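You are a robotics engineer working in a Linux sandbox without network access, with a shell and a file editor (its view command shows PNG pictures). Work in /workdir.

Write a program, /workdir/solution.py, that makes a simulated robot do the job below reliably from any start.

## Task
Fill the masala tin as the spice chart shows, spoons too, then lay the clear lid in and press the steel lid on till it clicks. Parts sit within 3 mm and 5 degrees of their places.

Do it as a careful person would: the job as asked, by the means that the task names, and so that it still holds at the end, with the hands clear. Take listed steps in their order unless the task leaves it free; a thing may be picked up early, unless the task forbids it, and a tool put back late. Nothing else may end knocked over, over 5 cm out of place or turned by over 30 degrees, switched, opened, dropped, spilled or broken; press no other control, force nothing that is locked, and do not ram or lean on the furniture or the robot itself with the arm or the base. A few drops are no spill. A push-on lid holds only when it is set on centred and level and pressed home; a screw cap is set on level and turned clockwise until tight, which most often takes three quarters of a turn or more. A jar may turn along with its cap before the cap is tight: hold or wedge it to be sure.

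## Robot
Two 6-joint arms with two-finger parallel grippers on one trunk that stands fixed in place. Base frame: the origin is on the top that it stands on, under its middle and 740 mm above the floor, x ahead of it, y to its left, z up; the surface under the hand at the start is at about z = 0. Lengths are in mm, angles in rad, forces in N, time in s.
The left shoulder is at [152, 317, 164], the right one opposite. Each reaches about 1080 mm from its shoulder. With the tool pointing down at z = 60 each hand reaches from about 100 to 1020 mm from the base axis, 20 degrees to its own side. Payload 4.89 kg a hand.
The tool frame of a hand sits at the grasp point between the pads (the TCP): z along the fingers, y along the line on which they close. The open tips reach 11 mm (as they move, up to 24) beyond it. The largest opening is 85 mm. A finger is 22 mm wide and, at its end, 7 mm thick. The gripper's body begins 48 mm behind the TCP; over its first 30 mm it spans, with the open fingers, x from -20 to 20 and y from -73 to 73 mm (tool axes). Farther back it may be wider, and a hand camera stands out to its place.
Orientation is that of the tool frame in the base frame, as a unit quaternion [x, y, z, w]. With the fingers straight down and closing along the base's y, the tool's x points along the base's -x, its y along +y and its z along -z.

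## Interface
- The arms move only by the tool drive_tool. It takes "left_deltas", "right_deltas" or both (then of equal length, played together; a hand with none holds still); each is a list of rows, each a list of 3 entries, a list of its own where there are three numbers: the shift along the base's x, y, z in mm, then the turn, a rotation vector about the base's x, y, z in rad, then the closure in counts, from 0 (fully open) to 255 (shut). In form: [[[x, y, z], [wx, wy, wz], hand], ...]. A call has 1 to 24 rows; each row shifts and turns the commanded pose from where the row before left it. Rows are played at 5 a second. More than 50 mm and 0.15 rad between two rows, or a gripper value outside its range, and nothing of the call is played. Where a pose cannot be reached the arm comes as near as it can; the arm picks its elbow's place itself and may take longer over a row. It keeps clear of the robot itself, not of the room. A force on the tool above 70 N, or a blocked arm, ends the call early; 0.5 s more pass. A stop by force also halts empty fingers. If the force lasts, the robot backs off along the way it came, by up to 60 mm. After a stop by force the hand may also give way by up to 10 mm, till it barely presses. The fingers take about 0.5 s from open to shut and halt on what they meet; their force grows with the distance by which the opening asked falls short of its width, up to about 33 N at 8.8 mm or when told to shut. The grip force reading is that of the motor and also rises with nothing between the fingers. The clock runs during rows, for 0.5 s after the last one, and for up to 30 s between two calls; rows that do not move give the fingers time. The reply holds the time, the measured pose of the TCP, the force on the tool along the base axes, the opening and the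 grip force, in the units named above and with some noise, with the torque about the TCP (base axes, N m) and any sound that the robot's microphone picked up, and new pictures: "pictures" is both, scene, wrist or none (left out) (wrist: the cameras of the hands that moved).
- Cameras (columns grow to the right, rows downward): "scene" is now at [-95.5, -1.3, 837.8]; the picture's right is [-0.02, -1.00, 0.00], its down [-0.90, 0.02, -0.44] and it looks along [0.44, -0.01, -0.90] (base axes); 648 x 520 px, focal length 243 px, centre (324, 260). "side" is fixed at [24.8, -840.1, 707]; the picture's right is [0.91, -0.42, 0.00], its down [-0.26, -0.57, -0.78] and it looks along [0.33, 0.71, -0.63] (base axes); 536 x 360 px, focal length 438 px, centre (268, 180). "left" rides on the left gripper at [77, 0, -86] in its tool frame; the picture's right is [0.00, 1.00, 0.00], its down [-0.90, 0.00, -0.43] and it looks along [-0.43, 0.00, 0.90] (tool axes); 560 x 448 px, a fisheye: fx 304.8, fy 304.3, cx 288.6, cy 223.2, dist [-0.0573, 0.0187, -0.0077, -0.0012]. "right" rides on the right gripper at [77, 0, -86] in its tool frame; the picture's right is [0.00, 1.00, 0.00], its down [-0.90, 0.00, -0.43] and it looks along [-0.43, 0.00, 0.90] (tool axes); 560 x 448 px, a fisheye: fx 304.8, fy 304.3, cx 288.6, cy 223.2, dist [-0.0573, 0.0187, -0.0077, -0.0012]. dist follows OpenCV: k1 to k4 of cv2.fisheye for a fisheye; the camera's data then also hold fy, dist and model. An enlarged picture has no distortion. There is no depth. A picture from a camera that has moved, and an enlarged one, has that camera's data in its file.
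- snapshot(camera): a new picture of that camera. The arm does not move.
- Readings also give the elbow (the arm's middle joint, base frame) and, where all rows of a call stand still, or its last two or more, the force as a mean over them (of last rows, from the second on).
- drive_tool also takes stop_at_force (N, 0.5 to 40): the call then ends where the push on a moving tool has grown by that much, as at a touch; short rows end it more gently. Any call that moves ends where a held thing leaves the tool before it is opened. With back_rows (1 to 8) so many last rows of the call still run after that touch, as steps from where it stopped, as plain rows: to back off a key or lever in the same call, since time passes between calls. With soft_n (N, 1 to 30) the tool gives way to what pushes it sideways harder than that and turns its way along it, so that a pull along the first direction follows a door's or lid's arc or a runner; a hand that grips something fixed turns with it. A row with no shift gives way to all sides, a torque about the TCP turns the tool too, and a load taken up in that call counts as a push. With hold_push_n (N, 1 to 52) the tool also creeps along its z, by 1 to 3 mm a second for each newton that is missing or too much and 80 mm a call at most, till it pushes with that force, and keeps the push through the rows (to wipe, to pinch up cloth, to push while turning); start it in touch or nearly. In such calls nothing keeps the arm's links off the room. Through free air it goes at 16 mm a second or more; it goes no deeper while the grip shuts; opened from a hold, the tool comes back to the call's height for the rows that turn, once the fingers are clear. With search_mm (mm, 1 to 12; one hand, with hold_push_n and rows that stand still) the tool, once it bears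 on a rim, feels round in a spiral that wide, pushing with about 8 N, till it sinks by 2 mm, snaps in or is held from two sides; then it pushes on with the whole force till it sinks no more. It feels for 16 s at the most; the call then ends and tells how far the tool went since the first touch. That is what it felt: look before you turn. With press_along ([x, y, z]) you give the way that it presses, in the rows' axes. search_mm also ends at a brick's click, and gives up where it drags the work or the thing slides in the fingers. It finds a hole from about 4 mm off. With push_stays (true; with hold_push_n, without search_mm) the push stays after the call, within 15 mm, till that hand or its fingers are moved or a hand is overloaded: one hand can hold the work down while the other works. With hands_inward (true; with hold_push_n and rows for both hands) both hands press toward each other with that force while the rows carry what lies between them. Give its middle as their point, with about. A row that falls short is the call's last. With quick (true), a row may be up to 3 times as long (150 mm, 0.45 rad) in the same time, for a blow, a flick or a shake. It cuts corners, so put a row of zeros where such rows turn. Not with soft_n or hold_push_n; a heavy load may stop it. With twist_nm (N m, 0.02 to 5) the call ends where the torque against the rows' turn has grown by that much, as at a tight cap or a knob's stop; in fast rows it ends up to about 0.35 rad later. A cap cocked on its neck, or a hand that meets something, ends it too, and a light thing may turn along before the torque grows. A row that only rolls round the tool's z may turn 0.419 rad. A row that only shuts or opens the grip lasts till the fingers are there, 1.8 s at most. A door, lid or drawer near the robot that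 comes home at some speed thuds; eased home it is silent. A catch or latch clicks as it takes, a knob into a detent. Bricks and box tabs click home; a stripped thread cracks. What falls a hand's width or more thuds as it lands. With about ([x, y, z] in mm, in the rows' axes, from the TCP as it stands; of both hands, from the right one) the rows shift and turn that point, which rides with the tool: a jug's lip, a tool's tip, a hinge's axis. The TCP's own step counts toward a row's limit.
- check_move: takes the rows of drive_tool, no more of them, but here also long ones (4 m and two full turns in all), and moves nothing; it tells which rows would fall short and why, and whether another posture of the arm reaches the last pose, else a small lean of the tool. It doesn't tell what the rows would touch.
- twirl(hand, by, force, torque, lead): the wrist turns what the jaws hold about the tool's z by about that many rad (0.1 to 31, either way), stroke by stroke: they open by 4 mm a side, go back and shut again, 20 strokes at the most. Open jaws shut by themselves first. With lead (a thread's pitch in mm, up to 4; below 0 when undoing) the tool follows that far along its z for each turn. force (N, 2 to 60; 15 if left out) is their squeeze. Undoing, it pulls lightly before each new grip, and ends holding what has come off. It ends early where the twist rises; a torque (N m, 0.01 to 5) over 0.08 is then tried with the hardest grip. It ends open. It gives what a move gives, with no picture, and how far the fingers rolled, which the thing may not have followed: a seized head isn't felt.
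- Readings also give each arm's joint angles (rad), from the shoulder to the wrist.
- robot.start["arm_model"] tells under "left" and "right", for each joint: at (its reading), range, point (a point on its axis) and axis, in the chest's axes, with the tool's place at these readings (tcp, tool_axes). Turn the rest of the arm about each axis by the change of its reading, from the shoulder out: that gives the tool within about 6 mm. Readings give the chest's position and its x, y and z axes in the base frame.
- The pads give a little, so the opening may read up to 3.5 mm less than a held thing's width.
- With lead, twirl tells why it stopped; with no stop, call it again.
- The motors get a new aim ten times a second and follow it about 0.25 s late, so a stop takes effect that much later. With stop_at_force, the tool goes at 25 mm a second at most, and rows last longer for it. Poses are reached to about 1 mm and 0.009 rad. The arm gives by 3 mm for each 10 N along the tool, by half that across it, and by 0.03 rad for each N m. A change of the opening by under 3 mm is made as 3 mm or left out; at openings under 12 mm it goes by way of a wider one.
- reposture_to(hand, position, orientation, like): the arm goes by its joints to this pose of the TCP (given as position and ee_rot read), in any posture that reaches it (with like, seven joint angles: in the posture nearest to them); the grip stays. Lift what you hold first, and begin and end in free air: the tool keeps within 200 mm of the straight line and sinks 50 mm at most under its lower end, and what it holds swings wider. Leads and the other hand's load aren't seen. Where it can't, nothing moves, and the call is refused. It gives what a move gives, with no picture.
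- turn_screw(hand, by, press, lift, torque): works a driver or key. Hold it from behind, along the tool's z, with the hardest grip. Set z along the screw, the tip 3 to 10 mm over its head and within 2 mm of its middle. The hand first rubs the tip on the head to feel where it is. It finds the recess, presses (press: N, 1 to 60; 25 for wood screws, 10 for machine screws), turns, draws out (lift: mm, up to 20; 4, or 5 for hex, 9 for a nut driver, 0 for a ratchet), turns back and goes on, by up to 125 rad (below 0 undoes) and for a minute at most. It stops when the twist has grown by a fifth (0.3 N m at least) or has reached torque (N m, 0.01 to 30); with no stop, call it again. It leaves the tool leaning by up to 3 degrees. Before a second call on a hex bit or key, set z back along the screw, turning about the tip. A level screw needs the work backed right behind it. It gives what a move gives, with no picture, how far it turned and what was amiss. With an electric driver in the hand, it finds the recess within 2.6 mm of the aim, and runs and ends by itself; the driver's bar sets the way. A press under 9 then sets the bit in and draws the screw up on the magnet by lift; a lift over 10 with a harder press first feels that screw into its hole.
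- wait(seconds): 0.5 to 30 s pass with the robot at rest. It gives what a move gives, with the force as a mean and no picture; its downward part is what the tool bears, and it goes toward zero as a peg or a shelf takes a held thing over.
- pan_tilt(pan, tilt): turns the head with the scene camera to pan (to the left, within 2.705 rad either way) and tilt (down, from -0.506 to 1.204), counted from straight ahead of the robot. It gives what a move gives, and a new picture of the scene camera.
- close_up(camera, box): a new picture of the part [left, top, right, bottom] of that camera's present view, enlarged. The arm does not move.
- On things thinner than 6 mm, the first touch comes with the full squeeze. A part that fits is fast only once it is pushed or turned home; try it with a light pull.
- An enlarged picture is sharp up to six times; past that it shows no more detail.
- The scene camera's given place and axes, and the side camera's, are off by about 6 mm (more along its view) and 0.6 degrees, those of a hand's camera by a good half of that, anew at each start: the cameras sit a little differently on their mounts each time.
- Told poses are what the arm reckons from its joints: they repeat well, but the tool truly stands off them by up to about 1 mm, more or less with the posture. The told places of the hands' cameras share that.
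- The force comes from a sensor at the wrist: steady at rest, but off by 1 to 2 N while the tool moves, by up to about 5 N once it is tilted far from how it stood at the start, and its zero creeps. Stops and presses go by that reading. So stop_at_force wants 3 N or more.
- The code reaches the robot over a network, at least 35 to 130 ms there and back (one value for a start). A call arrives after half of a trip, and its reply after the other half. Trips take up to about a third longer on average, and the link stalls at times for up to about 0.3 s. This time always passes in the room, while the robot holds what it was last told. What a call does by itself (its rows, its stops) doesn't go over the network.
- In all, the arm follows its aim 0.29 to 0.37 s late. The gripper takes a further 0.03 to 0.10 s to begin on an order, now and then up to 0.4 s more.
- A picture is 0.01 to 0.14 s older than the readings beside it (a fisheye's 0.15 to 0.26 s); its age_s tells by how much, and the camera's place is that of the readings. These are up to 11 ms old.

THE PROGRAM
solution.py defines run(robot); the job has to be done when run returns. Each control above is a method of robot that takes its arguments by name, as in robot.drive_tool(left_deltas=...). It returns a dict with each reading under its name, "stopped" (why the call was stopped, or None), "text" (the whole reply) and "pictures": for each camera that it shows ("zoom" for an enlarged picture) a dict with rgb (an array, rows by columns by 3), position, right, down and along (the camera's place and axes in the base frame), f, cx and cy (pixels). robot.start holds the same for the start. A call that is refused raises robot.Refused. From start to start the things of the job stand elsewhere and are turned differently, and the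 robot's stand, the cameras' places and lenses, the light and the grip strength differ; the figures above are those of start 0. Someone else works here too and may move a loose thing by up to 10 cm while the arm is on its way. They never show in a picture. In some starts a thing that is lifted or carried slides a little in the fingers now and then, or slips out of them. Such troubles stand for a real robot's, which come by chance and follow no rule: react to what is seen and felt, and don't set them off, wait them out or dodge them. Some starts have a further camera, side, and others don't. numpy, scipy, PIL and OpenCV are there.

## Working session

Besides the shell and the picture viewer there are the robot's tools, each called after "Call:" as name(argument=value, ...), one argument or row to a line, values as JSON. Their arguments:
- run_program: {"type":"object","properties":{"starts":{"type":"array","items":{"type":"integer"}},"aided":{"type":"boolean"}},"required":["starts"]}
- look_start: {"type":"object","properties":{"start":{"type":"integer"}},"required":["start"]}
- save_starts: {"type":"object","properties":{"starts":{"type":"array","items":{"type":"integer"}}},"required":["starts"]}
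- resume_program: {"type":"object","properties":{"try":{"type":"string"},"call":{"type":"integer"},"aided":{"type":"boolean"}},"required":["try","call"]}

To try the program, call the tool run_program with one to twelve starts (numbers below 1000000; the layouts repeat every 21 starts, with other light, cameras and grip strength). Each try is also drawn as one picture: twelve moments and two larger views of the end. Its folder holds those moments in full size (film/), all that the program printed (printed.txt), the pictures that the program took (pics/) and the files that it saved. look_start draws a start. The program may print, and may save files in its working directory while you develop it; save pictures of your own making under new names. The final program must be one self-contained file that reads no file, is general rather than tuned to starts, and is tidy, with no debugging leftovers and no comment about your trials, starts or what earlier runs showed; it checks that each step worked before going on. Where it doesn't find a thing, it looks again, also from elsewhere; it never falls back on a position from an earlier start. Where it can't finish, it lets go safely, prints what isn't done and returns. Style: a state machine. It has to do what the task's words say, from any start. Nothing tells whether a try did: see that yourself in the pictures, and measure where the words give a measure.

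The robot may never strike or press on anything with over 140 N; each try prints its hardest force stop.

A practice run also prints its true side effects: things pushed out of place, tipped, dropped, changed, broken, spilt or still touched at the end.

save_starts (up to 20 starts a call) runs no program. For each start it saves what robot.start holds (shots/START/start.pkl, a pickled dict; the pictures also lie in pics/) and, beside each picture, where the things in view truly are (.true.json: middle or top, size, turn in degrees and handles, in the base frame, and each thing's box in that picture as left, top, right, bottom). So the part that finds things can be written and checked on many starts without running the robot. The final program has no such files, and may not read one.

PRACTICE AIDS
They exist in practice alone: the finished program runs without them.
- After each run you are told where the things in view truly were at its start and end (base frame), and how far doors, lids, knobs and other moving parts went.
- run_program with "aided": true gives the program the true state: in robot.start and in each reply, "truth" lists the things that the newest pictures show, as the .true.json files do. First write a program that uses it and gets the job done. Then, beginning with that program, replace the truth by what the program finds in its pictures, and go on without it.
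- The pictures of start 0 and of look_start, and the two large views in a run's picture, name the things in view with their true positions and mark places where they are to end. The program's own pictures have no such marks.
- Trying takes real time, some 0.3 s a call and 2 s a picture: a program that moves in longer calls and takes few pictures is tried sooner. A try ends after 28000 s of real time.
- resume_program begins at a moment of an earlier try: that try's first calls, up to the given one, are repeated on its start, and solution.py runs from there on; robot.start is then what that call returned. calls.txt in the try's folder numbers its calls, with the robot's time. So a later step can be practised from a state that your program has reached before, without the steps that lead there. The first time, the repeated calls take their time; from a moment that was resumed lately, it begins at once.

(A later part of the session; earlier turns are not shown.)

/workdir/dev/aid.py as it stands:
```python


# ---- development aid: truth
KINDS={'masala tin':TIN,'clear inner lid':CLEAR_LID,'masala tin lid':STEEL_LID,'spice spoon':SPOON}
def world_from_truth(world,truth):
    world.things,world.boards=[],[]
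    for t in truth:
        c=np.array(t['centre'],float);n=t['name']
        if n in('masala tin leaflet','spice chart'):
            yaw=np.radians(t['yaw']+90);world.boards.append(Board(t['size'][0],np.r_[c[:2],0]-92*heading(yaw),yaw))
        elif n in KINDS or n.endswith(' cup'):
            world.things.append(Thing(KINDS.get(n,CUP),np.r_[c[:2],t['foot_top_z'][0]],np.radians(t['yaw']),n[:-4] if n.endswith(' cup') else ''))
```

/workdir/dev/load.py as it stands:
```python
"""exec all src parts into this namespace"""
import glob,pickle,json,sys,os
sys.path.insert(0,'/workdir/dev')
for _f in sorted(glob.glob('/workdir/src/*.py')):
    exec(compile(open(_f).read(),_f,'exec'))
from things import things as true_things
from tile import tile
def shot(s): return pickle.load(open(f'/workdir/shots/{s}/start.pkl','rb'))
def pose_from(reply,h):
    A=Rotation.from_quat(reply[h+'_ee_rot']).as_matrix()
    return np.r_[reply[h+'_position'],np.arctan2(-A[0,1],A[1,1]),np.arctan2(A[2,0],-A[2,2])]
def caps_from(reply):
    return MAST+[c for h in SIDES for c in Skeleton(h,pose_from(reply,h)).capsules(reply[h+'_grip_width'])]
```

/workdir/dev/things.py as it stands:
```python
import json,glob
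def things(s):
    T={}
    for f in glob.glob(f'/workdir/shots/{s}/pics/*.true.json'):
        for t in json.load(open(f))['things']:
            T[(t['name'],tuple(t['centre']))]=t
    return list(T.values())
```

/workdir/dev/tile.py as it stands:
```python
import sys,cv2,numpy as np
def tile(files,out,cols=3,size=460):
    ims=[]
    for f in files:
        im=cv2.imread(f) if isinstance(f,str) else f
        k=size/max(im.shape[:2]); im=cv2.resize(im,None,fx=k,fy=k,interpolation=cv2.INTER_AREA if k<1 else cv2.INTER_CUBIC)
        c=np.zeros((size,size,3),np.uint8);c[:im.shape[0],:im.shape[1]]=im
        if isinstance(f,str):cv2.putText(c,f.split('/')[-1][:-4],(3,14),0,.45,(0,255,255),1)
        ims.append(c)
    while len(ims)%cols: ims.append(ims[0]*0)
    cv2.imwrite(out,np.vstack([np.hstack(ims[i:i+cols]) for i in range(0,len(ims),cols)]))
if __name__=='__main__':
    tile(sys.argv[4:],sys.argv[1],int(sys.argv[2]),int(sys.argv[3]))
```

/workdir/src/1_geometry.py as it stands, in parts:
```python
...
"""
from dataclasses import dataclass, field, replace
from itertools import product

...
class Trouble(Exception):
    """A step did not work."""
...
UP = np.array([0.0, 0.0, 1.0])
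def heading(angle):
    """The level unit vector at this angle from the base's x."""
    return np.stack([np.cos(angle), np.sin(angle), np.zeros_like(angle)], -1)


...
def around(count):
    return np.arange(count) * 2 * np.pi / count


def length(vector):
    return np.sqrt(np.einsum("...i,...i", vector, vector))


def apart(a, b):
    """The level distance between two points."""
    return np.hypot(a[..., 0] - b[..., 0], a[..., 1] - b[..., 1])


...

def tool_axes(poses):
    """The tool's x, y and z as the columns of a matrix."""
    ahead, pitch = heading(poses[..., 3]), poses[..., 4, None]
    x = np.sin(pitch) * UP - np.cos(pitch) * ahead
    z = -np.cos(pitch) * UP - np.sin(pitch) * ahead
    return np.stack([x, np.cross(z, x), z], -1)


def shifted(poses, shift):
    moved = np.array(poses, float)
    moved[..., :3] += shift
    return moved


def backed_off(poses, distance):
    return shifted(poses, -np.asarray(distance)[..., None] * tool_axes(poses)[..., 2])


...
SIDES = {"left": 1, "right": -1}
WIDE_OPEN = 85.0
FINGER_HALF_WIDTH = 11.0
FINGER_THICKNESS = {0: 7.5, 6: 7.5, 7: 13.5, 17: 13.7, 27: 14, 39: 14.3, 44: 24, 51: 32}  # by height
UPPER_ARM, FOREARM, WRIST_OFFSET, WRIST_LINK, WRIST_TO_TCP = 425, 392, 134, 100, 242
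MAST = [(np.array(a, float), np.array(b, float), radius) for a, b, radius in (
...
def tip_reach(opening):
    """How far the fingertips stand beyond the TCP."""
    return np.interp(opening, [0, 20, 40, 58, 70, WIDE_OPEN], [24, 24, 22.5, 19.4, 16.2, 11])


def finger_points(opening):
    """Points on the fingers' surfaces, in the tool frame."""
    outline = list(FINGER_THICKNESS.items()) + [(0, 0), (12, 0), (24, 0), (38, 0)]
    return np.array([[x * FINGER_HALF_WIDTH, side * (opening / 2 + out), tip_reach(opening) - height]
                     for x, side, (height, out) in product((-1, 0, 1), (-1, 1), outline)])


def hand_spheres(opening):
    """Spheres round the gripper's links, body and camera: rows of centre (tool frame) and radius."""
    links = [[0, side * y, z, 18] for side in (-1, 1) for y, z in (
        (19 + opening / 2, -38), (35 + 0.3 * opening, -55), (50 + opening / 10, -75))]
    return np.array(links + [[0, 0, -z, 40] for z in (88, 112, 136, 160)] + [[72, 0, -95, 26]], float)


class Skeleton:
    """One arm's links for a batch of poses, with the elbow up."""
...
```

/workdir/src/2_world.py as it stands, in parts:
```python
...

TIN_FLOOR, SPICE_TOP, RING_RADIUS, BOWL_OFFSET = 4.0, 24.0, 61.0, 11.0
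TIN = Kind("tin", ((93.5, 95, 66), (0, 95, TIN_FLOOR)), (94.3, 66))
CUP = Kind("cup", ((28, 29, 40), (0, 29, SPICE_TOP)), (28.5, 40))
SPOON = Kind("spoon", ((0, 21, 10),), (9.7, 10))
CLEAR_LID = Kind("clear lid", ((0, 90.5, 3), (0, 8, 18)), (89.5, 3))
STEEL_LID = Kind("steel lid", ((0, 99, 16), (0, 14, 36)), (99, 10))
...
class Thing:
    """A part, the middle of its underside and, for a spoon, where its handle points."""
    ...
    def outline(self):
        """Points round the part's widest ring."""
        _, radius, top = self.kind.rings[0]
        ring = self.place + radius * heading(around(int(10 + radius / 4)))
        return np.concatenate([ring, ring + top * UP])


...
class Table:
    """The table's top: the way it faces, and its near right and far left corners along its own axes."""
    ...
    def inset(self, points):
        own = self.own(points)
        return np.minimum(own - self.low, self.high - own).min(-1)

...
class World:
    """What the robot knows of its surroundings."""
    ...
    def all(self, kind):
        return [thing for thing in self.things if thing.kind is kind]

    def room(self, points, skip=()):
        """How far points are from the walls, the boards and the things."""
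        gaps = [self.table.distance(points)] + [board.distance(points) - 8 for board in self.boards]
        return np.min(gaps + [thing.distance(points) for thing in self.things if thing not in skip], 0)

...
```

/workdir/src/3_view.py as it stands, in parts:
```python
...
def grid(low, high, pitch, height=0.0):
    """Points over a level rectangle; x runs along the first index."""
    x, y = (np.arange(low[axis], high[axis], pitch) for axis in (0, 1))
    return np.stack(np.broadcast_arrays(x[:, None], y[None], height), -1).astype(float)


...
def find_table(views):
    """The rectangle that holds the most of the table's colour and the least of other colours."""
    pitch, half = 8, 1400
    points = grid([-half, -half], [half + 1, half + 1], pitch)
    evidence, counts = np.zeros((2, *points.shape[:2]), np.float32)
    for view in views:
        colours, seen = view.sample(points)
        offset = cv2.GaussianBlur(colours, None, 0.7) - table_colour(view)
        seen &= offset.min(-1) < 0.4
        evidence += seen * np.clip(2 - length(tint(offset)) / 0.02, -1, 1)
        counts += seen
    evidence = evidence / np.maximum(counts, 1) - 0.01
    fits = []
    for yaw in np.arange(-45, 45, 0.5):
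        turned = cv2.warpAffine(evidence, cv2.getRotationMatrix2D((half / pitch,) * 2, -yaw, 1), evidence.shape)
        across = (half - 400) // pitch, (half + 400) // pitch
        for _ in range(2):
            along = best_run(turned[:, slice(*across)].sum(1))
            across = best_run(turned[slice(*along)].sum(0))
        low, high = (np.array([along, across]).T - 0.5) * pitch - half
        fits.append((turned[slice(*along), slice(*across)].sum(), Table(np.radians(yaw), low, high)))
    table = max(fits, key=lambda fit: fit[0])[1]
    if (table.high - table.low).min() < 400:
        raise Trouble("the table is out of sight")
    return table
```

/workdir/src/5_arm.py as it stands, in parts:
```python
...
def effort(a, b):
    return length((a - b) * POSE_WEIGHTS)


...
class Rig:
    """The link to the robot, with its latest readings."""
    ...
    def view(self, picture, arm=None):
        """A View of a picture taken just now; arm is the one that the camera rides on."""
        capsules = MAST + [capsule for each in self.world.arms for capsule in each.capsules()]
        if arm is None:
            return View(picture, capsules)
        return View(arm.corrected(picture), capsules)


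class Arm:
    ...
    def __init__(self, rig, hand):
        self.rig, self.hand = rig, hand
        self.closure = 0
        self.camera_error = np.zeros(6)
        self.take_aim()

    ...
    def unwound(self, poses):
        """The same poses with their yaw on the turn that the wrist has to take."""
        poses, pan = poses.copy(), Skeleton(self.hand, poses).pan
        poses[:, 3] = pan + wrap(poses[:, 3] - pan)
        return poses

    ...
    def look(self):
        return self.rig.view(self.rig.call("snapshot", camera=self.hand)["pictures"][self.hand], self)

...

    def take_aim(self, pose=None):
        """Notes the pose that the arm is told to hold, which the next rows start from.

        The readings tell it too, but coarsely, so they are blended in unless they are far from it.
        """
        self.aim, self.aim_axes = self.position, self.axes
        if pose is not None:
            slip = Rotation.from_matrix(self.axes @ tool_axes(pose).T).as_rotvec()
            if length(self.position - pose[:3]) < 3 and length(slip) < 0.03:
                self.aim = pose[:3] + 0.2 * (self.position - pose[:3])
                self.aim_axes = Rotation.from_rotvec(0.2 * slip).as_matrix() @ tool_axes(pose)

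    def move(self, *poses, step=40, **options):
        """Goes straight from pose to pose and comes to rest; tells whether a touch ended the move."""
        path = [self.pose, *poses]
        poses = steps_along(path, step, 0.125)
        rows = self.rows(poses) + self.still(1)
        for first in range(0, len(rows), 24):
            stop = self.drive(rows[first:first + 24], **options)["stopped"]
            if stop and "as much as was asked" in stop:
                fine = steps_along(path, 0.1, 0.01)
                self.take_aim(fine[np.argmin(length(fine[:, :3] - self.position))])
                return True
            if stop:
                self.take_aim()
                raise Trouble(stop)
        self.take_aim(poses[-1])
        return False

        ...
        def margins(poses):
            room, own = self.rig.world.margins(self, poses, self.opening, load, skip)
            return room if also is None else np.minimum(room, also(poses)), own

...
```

```bash
cd /workdir; python3 - <<'E'
s=open('src/5_arm.py').read()
a=s.index("    def take_aim");b=s.index("    def move(")
s=s[:a]+'''    def take_aim(self, pose):
        """Notes the pose that the arm is told to hold, which the next rows start from.

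        The arm stands up to half of its finest step off that pose; what is beyond that is drift.
        """
        miss, slip = self.position - pose[:3], Rotation.from_matrix(self.axes @ tool_axes(pose).T).as_rotvec()
        self.aim = self.position - 0.75 * np.clip(miss, -0.55, 0.55)
        self.aim_axes = Rotation.from_rotvec(-0.75 * np.clip(slip, -0.005, 0.005)).as_matrix() @ self.axes

'''+s[b:]
s=s.replace("self.take_aim()","self.take_aim(self.pose)")
open('src/5_arm.py','w').write(s)
s=open('src/1_geometry.py').read()
a=s.index("FINGER_THICKNESS");b=s.index("UPPER_ARM,")
s=s[:a]+'''FINGER_OUTLINE = (  # height over the tip, distance from the pad's face, half width
    [(height, out, FINGER_HALF_WIDTH) for height in (0, 12, 24, 37) for out in (0, 7)]
    + [(height, 13.4, 7) for height in (7, 17, 28, 39)] + [(44, 22, 12), (51, 32, 14)])
'''+s[b:]
a=s.index("    outline = list(FINGER");b=s.index("def hand_spheres")
s=s[:a]+'''    return np.array([[x * half_width, side * (opening / 2 + out), tip_reach(opening) - height]
                     for x, side, (height, out, half_width) in product((-1, 0, 1), (-1, 1), FINGER_OUTLINE)])


'''+s[b:]
s=s.replace("from itertools","from enum import Enum, auto\nfrom itertools").replace("from dataclasses","from collections import Counter\nfrom dataclasses")
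s=s.replace("def tool_axes",'''def turned(vector, angle):
    """The vector turned about the vertical."""
    return vector[0] * heading(angle) + vector[1] * heading(angle + np.pi / 2) + vector[2] * UP


def tool_axes''')
open('src/1_geometry.py','w').write(s)
s=open('src/2_world.py').read()
s=s.replace("(93.5, 95, 66)","(92, 95, 66)").replace("(28, 29, 40)","(26, 29, 40)").replace("4.0, 24.0, 61.0","4.0, 24.0, 60.5")
s=s.replace('''    def room(self, points''','''    def support(self, kind, place):
        """The height of what a part of this kind stands on at a place."""
        levels = [0.0]
        for tin in self.all(TIN):
            if kind is not TIN and apart(place, tin.place) < (TIN.radius if kind in (CUP, SPOON) else 15):
                levels.append({CLEAR_LID: TIN_FLOOR + CUP.height, STEEL_LID: STEEL_LID_SEAT}.get(kind, TIN_FLOOR))
        if kind is SPOON:
            levels += [cup.place[2] + SPICE_TOP for cup in self.all(CUP) if apart(place, cup.place) < 14]
        return max(levels)

    def room(self, points''')
s=s.replace("TIN = Kind","STEEL_LID_SEAT = 53.0\nTIN = Kind",1)
open('src/2_world.py','w').write(s)
s=open('src/3_view.py').read()
s=s.replace("turned = cv2","aligned = cv2").replace("turned[","aligned[")
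open('src/3_view.py','w').write(s)
E
cat > src/6_grasp.py <<'E'


# ---------------------------------------------------------------------------------- choosing grips

RELEASE = 4.0  # how much wider than a part the fingers open to leave it in the tin
LEANS = np.radians([0, 15, -15, 27, -27, 38, -38, 48, 57])


@dataclass(frozen=True)
class Grip:
    """A way to take a part.

    The pads close from opening to width, reaching depth under the height top but staying over floor. Their
    middle is off the part's by ahead and aside (the tool's own level axes) and by along (a spoon's handle).
    """
    width: float
    opening: float
    top: float
    depth: float
    floor: float = 0.0
    ahead: float = 0.0
    aside: float = 0.0
    along: float = 0.0

    def yaws(self, thing):
        return thing.yaw + around(2) if self is BY_HANDLE else around(90)

    def poses(self, arm, thing, pitch=0.0):
        yaws, lean, reach = self.yaws(thing), abs(np.sin(pitch)), tip_reach(self.width)
        corner = max(self.floor + 2, self.top - self.depth - 14 * lean)
        offset = [self.ahead + (reach - FINGER_HALF_WIDTH) * np.sin(pitch), self.aside,
                  corner + FINGER_HALF_WIDTH * lean + reach * np.cos(pitch)]
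        places = thing.place + self.along * heading(thing.yaw) + turned(offset, yaws)
        return arm.unwound(np.column_stack([places, yaws, np.full_like(yaws, pitch)]))

    def hover(self, poses, gap=12):
        """Back along the tool from these poses, to where the fingertips are over the part."""
        pitch = poses[..., 4]
        return backed_off(poses, (self.depth + 14 * np.abs(np.sin(pitch)) + gap) / np.cos(pitch))

    def holds(self, opening):
        return 5 < opening < 45 if self is BY_BOWL else -3.5 < opening - self.width < 2.5


BY_SIDES = Grip(58, WIDE_OPEN, 40, 15)
BY_WALL = Grip(5.5, 26, 40, 13, floor=SPICE_TOP, aside=27)
BY_HANDLE = Grip(8, 30, 10, 6.5, along=9.5)
BY_BOWL = Grip(20, 66, 10, 8, along=-BOWL_OFFSET)
GRIPS_TO_PLACE = {
    CUP: (BY_SIDES, replace(BY_SIDES, ahead=7), BY_WALL),
    SPOON: (BY_HANDLE,),
    CLEAR_LID: (Grip(16, 50, 18, 12, floor=3),),
    STEEL_LID: (Grip(28, 62, 36, 17, floor=16),)}
GRIPS_TO_SHIFT = {**GRIPS_TO_PLACE, CUP: (BY_SIDES, BY_WALL), SPOON: (BY_HANDLE, BY_BOWL)}


@dataclass(eq=False)
class Hold:
    """A part in a hand: where it is from the TCP, and how it is turned, both with the tool's yaw taken out."""
    arm: Arm
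    thing: Thing
    grip: Grip
    offset: np.ndarray
    turn: float
    pitch: float

    @classmethod
    def at(cls, arm, thing, grip, pose):
        return cls(arm, thing, grip, turned(thing.place - pose[:3], -pose[3]), thing.yaw - pose[3], pose[4])

    def carried(self, pose):
        """The part as it is when the hand has this pose."""
        return replace(self.thing, place=pose[:3] + turned(self.offset, pose[3]), yaw=pose[3] + self.turn)

    def poses(self, place, yaws):
        """The hand's poses that bring the part to a place."""
        places = place - turned(self.offset, yaws)
        return self.arm.unwound(np.column_stack([places, yaws, np.full_like(yaws, self.pitch)]))

    def load(self):
        pose = np.array([0, 0, 0, 0, self.pitch])
        return self.carried(pose).outline() @ tool_axes(pose)


@dataclass(eq=False)
class Pick:
    """How to take a part up; direct if it can go to its place from there."""
    arm: Arm
    thing: Thing
    grip: Grip
    pose: np.ndarray
    opening: float
    score: float
    direct: bool = False


def rate(world, arm, stations, opening, thing, least_room, enough_room, load=None):
    """Scores for pose candidates that each pass through several stations; -inf for those that do not fit."""
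    room, own = world.margins(arm, np.concatenate(stations), opening, load, skip=[thing])
    room, own = (margin.reshape(len(stations), -1).min(0) for margin in (room, own))
    wrist_turn = np.abs(Skeleton(arm.hand, stations[0]).pan - stations[0][:, 3])
    score = 20 * np.minimum(room / enough_room, 1) + 0.25 * np.minimum(own, 30) - 0.6 * wrist_turn
    return np.where((room >= least_room) & (own >= 0), score, -np.inf)


def rate_picks(world, arm, thing, grip, pitch):
    """Poses to take a part, their scores, and the widest opening with which any of them fits."""
    poses = grip.poses(arm, thing, pitch)
    hover = grip.hover(poses)
    stations = [poses, (poses + hover) / 2, hover, shifted(poses, 14 * UP)]
    for opening, least_room in ((grip.opening, 5), (grip.width + 12, 2), (grip.width + 6, 0)):
        scores = rate(world, arm, stations, opening, thing, least_room, 20)
        if np.isfinite(scores).any():
            break
    scores -= 0.4 * (grip.opening - opening) + 12 * abs(pitch)
    if grip is BY_BOWL:
        scores -= 8 + 10 * np.abs(np.sin(2 * (poses[:, 3] - thing.yaw)))
    return poses, scores, opening


def over_tin(poses, target):
    """The poses raised so that a part bound for the target is clear above the tin."""
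    return shifted(poses, (TIN.height + 12 - target.place[2]) * UP)


def rate_puts(world, arm, poses, thing, grip, target, least_room):
    stations = [poses, shifted(poses, 8 * UP), over_tin(poses, target)]
    return rate(world, arm, stations, grip.width + RELEASE, thing, least_room, 4)


class Placing:
    """The ways in which the arms could put a part in its place."""

    def __init__(self, world, thing, target):
        self.world, self.thing = world, thing
        grips = GRIPS_TO_PLACE[thing.kind]
        for least_room, self.grip in product((0.5, -1.5), grips):
            self.scores = {arm: rate_puts(world, arm, self.grip.poses(arm, target), thing, self.grip, target, least_room)
                           for arm in world.arms}
            if any(np.isfinite(scores).any() for scores in self.scores.values()):
                return
        raise Trouble(f"there is no room for the fingers at the place of the {thing}")

    def picks(self, thing):
        """Picks that lead straight to the place, with the part where thing says."""
        for arm, puts in self.scores.items():
            if np.isfinite(puts).any():
                poses, scores, opening = rate_picks(self.world, arm, thing, self.grip, 0.0)
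                scores = scores + (puts if self.grip is BY_HANDLE else puts.max())
                scores -= 0.02 * apart(poses, np.array([60, 420 * SIDES[arm.hand]]))
                yield from (Pick(arm, thing, self.grip, pose, opening, score, True)
                            for pose, score in zip(poses, scores) if np.isfinite(score))


def shifting_picks(world, thing):
    """Picks, leaning if need be, that do to move a part somewhere handier."""
    for arm, grip, pitch in product(world.arms, GRIPS_TO_SHIFT[thing.kind], LEANS):
        if grip is not BY_WALL or pitch == 0:
            poses, scores, opening = rate_picks(world, arm, thing, grip, pitch)
            yield from (Pick(arm, thing, grip, pose, opening, score)
                        for pose, score in zip(poses, scores) if np.isfinite(score))


def varied(picks, count):
    """The best picks that differ clearly from each other."""
    chosen = []
    for pick in sorted(picks, key=lambda pick: -pick.score):
        if len(chosen) < count and all(other.arm is not pick.arm or effort(other.pose, pick.pose) > 35
                                       for other in chosen):
            chosen.append(pick)
    return chosen


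def spots_aside(world, hold, placing):
    """Poses that set a held part down on a free spot from which it can go straight to its place, best first."""
    thing, arm = hold.thing, hold.arm
    spots = grid([60, -650], [620, 650], 20).reshape(-1, 3)
    gaps = np.min([world.room(spots + 2 * UP, [thing]), world.table.inset(spots), length(spots) - 90]
                  + [apart(spots, np.array([60, 420 * side])) - 140 for side in SIDES.values()], 0) - thing.kind.radius
    costs = apart(spots, thing.place) + 0.5 * apart(spots, world.all(TIN)[0].place) - 6 * np.minimum(gaps, 55)
    tried = []
    for index in np.argsort(costs):
        spot = spots[index]
        if gaps[index] < 14 or any(apart(spot, other) < 35 for other in tried):
            continue
        tried.append(spot)
        poses = hold.poses(spot, around(36))
        scores = rate(world, arm, [poses, hold.grip.hover(poses), shifted(poses, 20 * UP)],
                      hold.grip.opening, thing, 8, 20) - 2 * np.abs(poses[:, 3] - arm.pose[3])
        if np.isfinite(scores).any():
            pose = poses[np.argmax(scores)]
            moved = hold.carried(pose)
            with world.swapped(thing, moved):
                handy = any(pick.opening == pick.grip.opening for pick in placing.picks(moved))
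            if handy:
                yield pose
E
python3 - <<'E'
s=open('/workdir/src/2_world.py').read()
s=s.replace('''    def support(self''','''    @contextmanager
    def swapped(self, thing, other):
        """The world for a while with another thing in place of this one."""
        things, self.things = self.things, [other if each is thing else each for each in self.things]
        try:
            yield
        finally:
            self.things = things

    def support(self''')
open('/workdir/src/2_world.py','w').write(s)
s=open('/workdir/src/1_geometry.py').read()
s=s.replace("from dataclasses","from contextlib import contextmanager\nfrom dataclasses")
open('/workdir/src/1_geometry.py','w').write(s)
E
cat > dev/t_plan.py <<'E'
from load import *
exec(open('/workdir/dev/aid.py').read())
import time
class Fake:
    class Refused(Exception):pass
    def __init__(s,st):s.start=st
def put(rig,arm,p):
    rig.readings[arm.hand+'_position']=p[:3];rig.readings[arm.hand+'_ee_rot']=Rotation.from_matrix(tool_axes(p)).as_quat()
ORDER=[('salt',None),('mustard',-120),('turmeric',180),('coriander',-60),('chilli',0),('cumin',120),('cardamom',60)]
for s in map(int,sys.argv[1:]):
    st=shot(s);rig=Rig(Fake(st));W=rig.world;t0=time.time()
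    W.table=find_table([rig.view(st['pictures']['scene'])]);W.table.high[0]+=150
    world_from_truth(W,true_things(s))
    if len(W.things)<12:print(s,'incomplete',len(W.things))
    for a in W.arms:put(rig,a,np.array([430,SIDES[a.hand]*(450 if a.hand=='left' else 560),400,0,0.]))
    tin=W.all(TIN)[0];cups={c.spice:c for c in W.all(CUP)};steps=[]
    for n,ang in ORDER:
        if n in cups:steps.append((cups[n],Thing(CUP,tin.place+4*UP+(0 if ang is None else 60.5*heading(W.table.yaw+np.radians(ang))))))
    for sp,ang in zip(W.all(SPOON),(0,180)):steps.append((sp,Thing(SPOON,tin.place+28*UP+60.5*heading(W.table.yaw+np.radians(ang)),W.table.yaw-np.pi/2)))
    steps+=[(l,Thing(l.kind,tin.place+z*UP)) for k,z in((CLEAR_LID,44),(STEEL_LID,53)) for l in W.all(k)]
    out=[]
    for th,tg in steps:
        try:pl=Placing(W,th,tg)
        except Trouble as e:out.append('NOROOM '+str(th));continue
        P=varied(pl.picks(th),3);gi=GRIPS_TO_PLACE[th.kind].index(pl.grip)
        if P:
            if gi or P[0].opening!=pl.grip.opening:out.append(f'{th}:g{gi},o{P[0].opening}')
        else:
            P=varied(shifting_picks(W,th),3)
            if not P:out.append(f'NOPICK {th} {th.place[:2]}')
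            else:
                p=P[0];h=Hold.at(p.arm,th,p.grip,p.pose);put(rig,p.arm,p.pose)
                sp=next(spots_aside(W,h,pl),None);a=p.arm
                out.append(f'{th}:{p.arm.hand[0]}{np.degrees(p.pose[4]):.0f}{"w" if p.grip is BY_WALL else "b" if p.grip is BY_BOWL else ""},{p.score:.0f}>'+('NOSPOT' if sp is None else '%.0f'%apart(sp,th.place)))
                put(rig,a,np.array([430,SIDES[a.hand]*(450 if a.hand=='left' else 560),400,0,0.]))
        th.place=tg.place
    print(s,'%.0fs'%(time.time()-t0),' | '.join(out).replace(' cup',''))
E
(python3 dev/t_plan.py 0 1 2 3 4 5 6 7 8 9 10 > /tmp/a.txt 2>&1 & python3 dev/t_plan.py 11 12 13 14 15 16 17 18 19 20 > /tmp/b.txt 2>&1; wait); cat /tmp/a.txt /tmp/b.txt
```

```text
0 5s coriander:l27,22>63 | cardamom:g1,o85.0 | spoon:l15,24>36
1 8s chilli:l27,21>107 | cardamom:g2,o26 | clear lid:l15,24>43 | steel lid:r15,24>127
2 6s coriander:l38,19>135 | cardamom:g1,o85.0 | steel lid:r15,24>71
3 4s coriander:l15,24>60 | cardamom:g1,o85.0
4 5s cardamom:r-27,20>77 | steel lid:r15,24>103
5 4s salt:r15,24>49 | cardamom:g1,o85.0 | spoon:g0,o20
6 5s turmeric:r15,24>15 | cardamom:g2,o26 | clear lid:l15,24>40
7 7s cardamom:l-15,23>37 | clear lid:l15,24>83 | steel lid:r15,24>71
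8 6s chilli:l38,19>146 | cardamom:g2,o26 | steel lid:r15,24>178
9 9s turmeric:r0w,21>38 | chilli:l27,21>131 | cardamom:g2,o26 | clear lid:r-15,23>114 | steel lid:r15,24>105
10 9s mustard:l-27,20>245 | cardamom:g2,o26 | spoon:l27b,3>200 | steel lid:r15,24>64
11 8s salt:r27,21>102 | cardamom:g2,o26 | spoon:l38,17>76 | clear lid:r-15,23>103
12 6s mustard:l15,24>66 | chilli:l-38,18>135 | cardamom:g2,o26
13 6s salt:r15,24>141 | cardamom:g2,o26 | clear lid:l15,24>126
14 4s cardamom:g2,o26 | steel lid:r15,24>98
15 10s mustard:l38,19>169 | coriander:l15,24>67 | cardamom:g1,o85.0 | spoon:l15,22>48 | clear lid:r27,21>169
16 4s cardamom:g2,o26 | clear lid:l27,22>103
17 4s cardamom:g1,o85.0 | steel lid:r27,22>112
18 5s coriander:l15,24>59 | cardamom:g2,o26 | clear lid:l15,24>76
19 6s coriander:l27,22>124 | cardamom:g2,o26 | clear lid:l15,22>127
20 3s cardamom:g2,o26 | steel lid:r15,24>75
```

```bash
cd /workdir; cat > /tmp/t.py <<'E'
import sys;sys.path.insert(0,'dev')
from load import *
W=World();W.table=Table(0,np.array([-900,-900]),np.array([900,900]))
class A: hand='right';unwound=lambda s,p:p
tin=Thing(TIN,np.array([300.,0,0]));mk=lambda a:Thing(CUP,tin.place+4*UP+(0 if a is None else 60.5*heading(np.radians(a))))
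for name,nb in(('none',[None]),('one',[None,60]),('two',[None,60,-60])):
    W.things=[tin]+[mk(a) for a in nb]
    for g in(BY_SIDES,replace(BY_SIDES,ahead=7),replace(BY_SIDES,ahead=8),BY_WALL):
        Grip.yaws=lambda s,t:around(720)
        P=g.poses(A(),mk(0));r0=W.margins(A(),P,g.width)[0];r=W.margins(A(),P,g.width+4)[0];i=r.argmax()
        print(name,g.ahead,g.aside,'yaw',np.degrees(P[i,3]).round(1),'room held %.1f released %.1f'%(r0[i],r[i]))
E
python3 /tmp/t.py
```

```text
none 0.0 0.0 yaw 0.0 room held 7.2 released 6.5
none 7 0.0 yaw 180.0 room held 10.7 released 9.7
none 8 0.0 yaw 180.0 room held 11.2 released 10.2
none 0.0 27 yaw 19.0 room held 17.3 released 17.3
one 0.0 0.0 yaw 165.5 room held 3.2 released 2.8
one 7 0.0 yaw 356.0 room held 3.5 released 3.0
one 8 0.0 yaw 358.0 room held 3.6 released 3.0
one 0.0 27 yaw 161.0 room held 17.3 released 17.3
two 0.0 0.0 yaw 22.0 room held 0.6 released -0.1
two 7 0.0 yaw 0.0 room held 1.9 released 0.9
two 8 0.0 yaw 0.0 room held 2.8 released 1.8
two 0.0 27 yaw 194.5 room held 3.1 released 2.7
```

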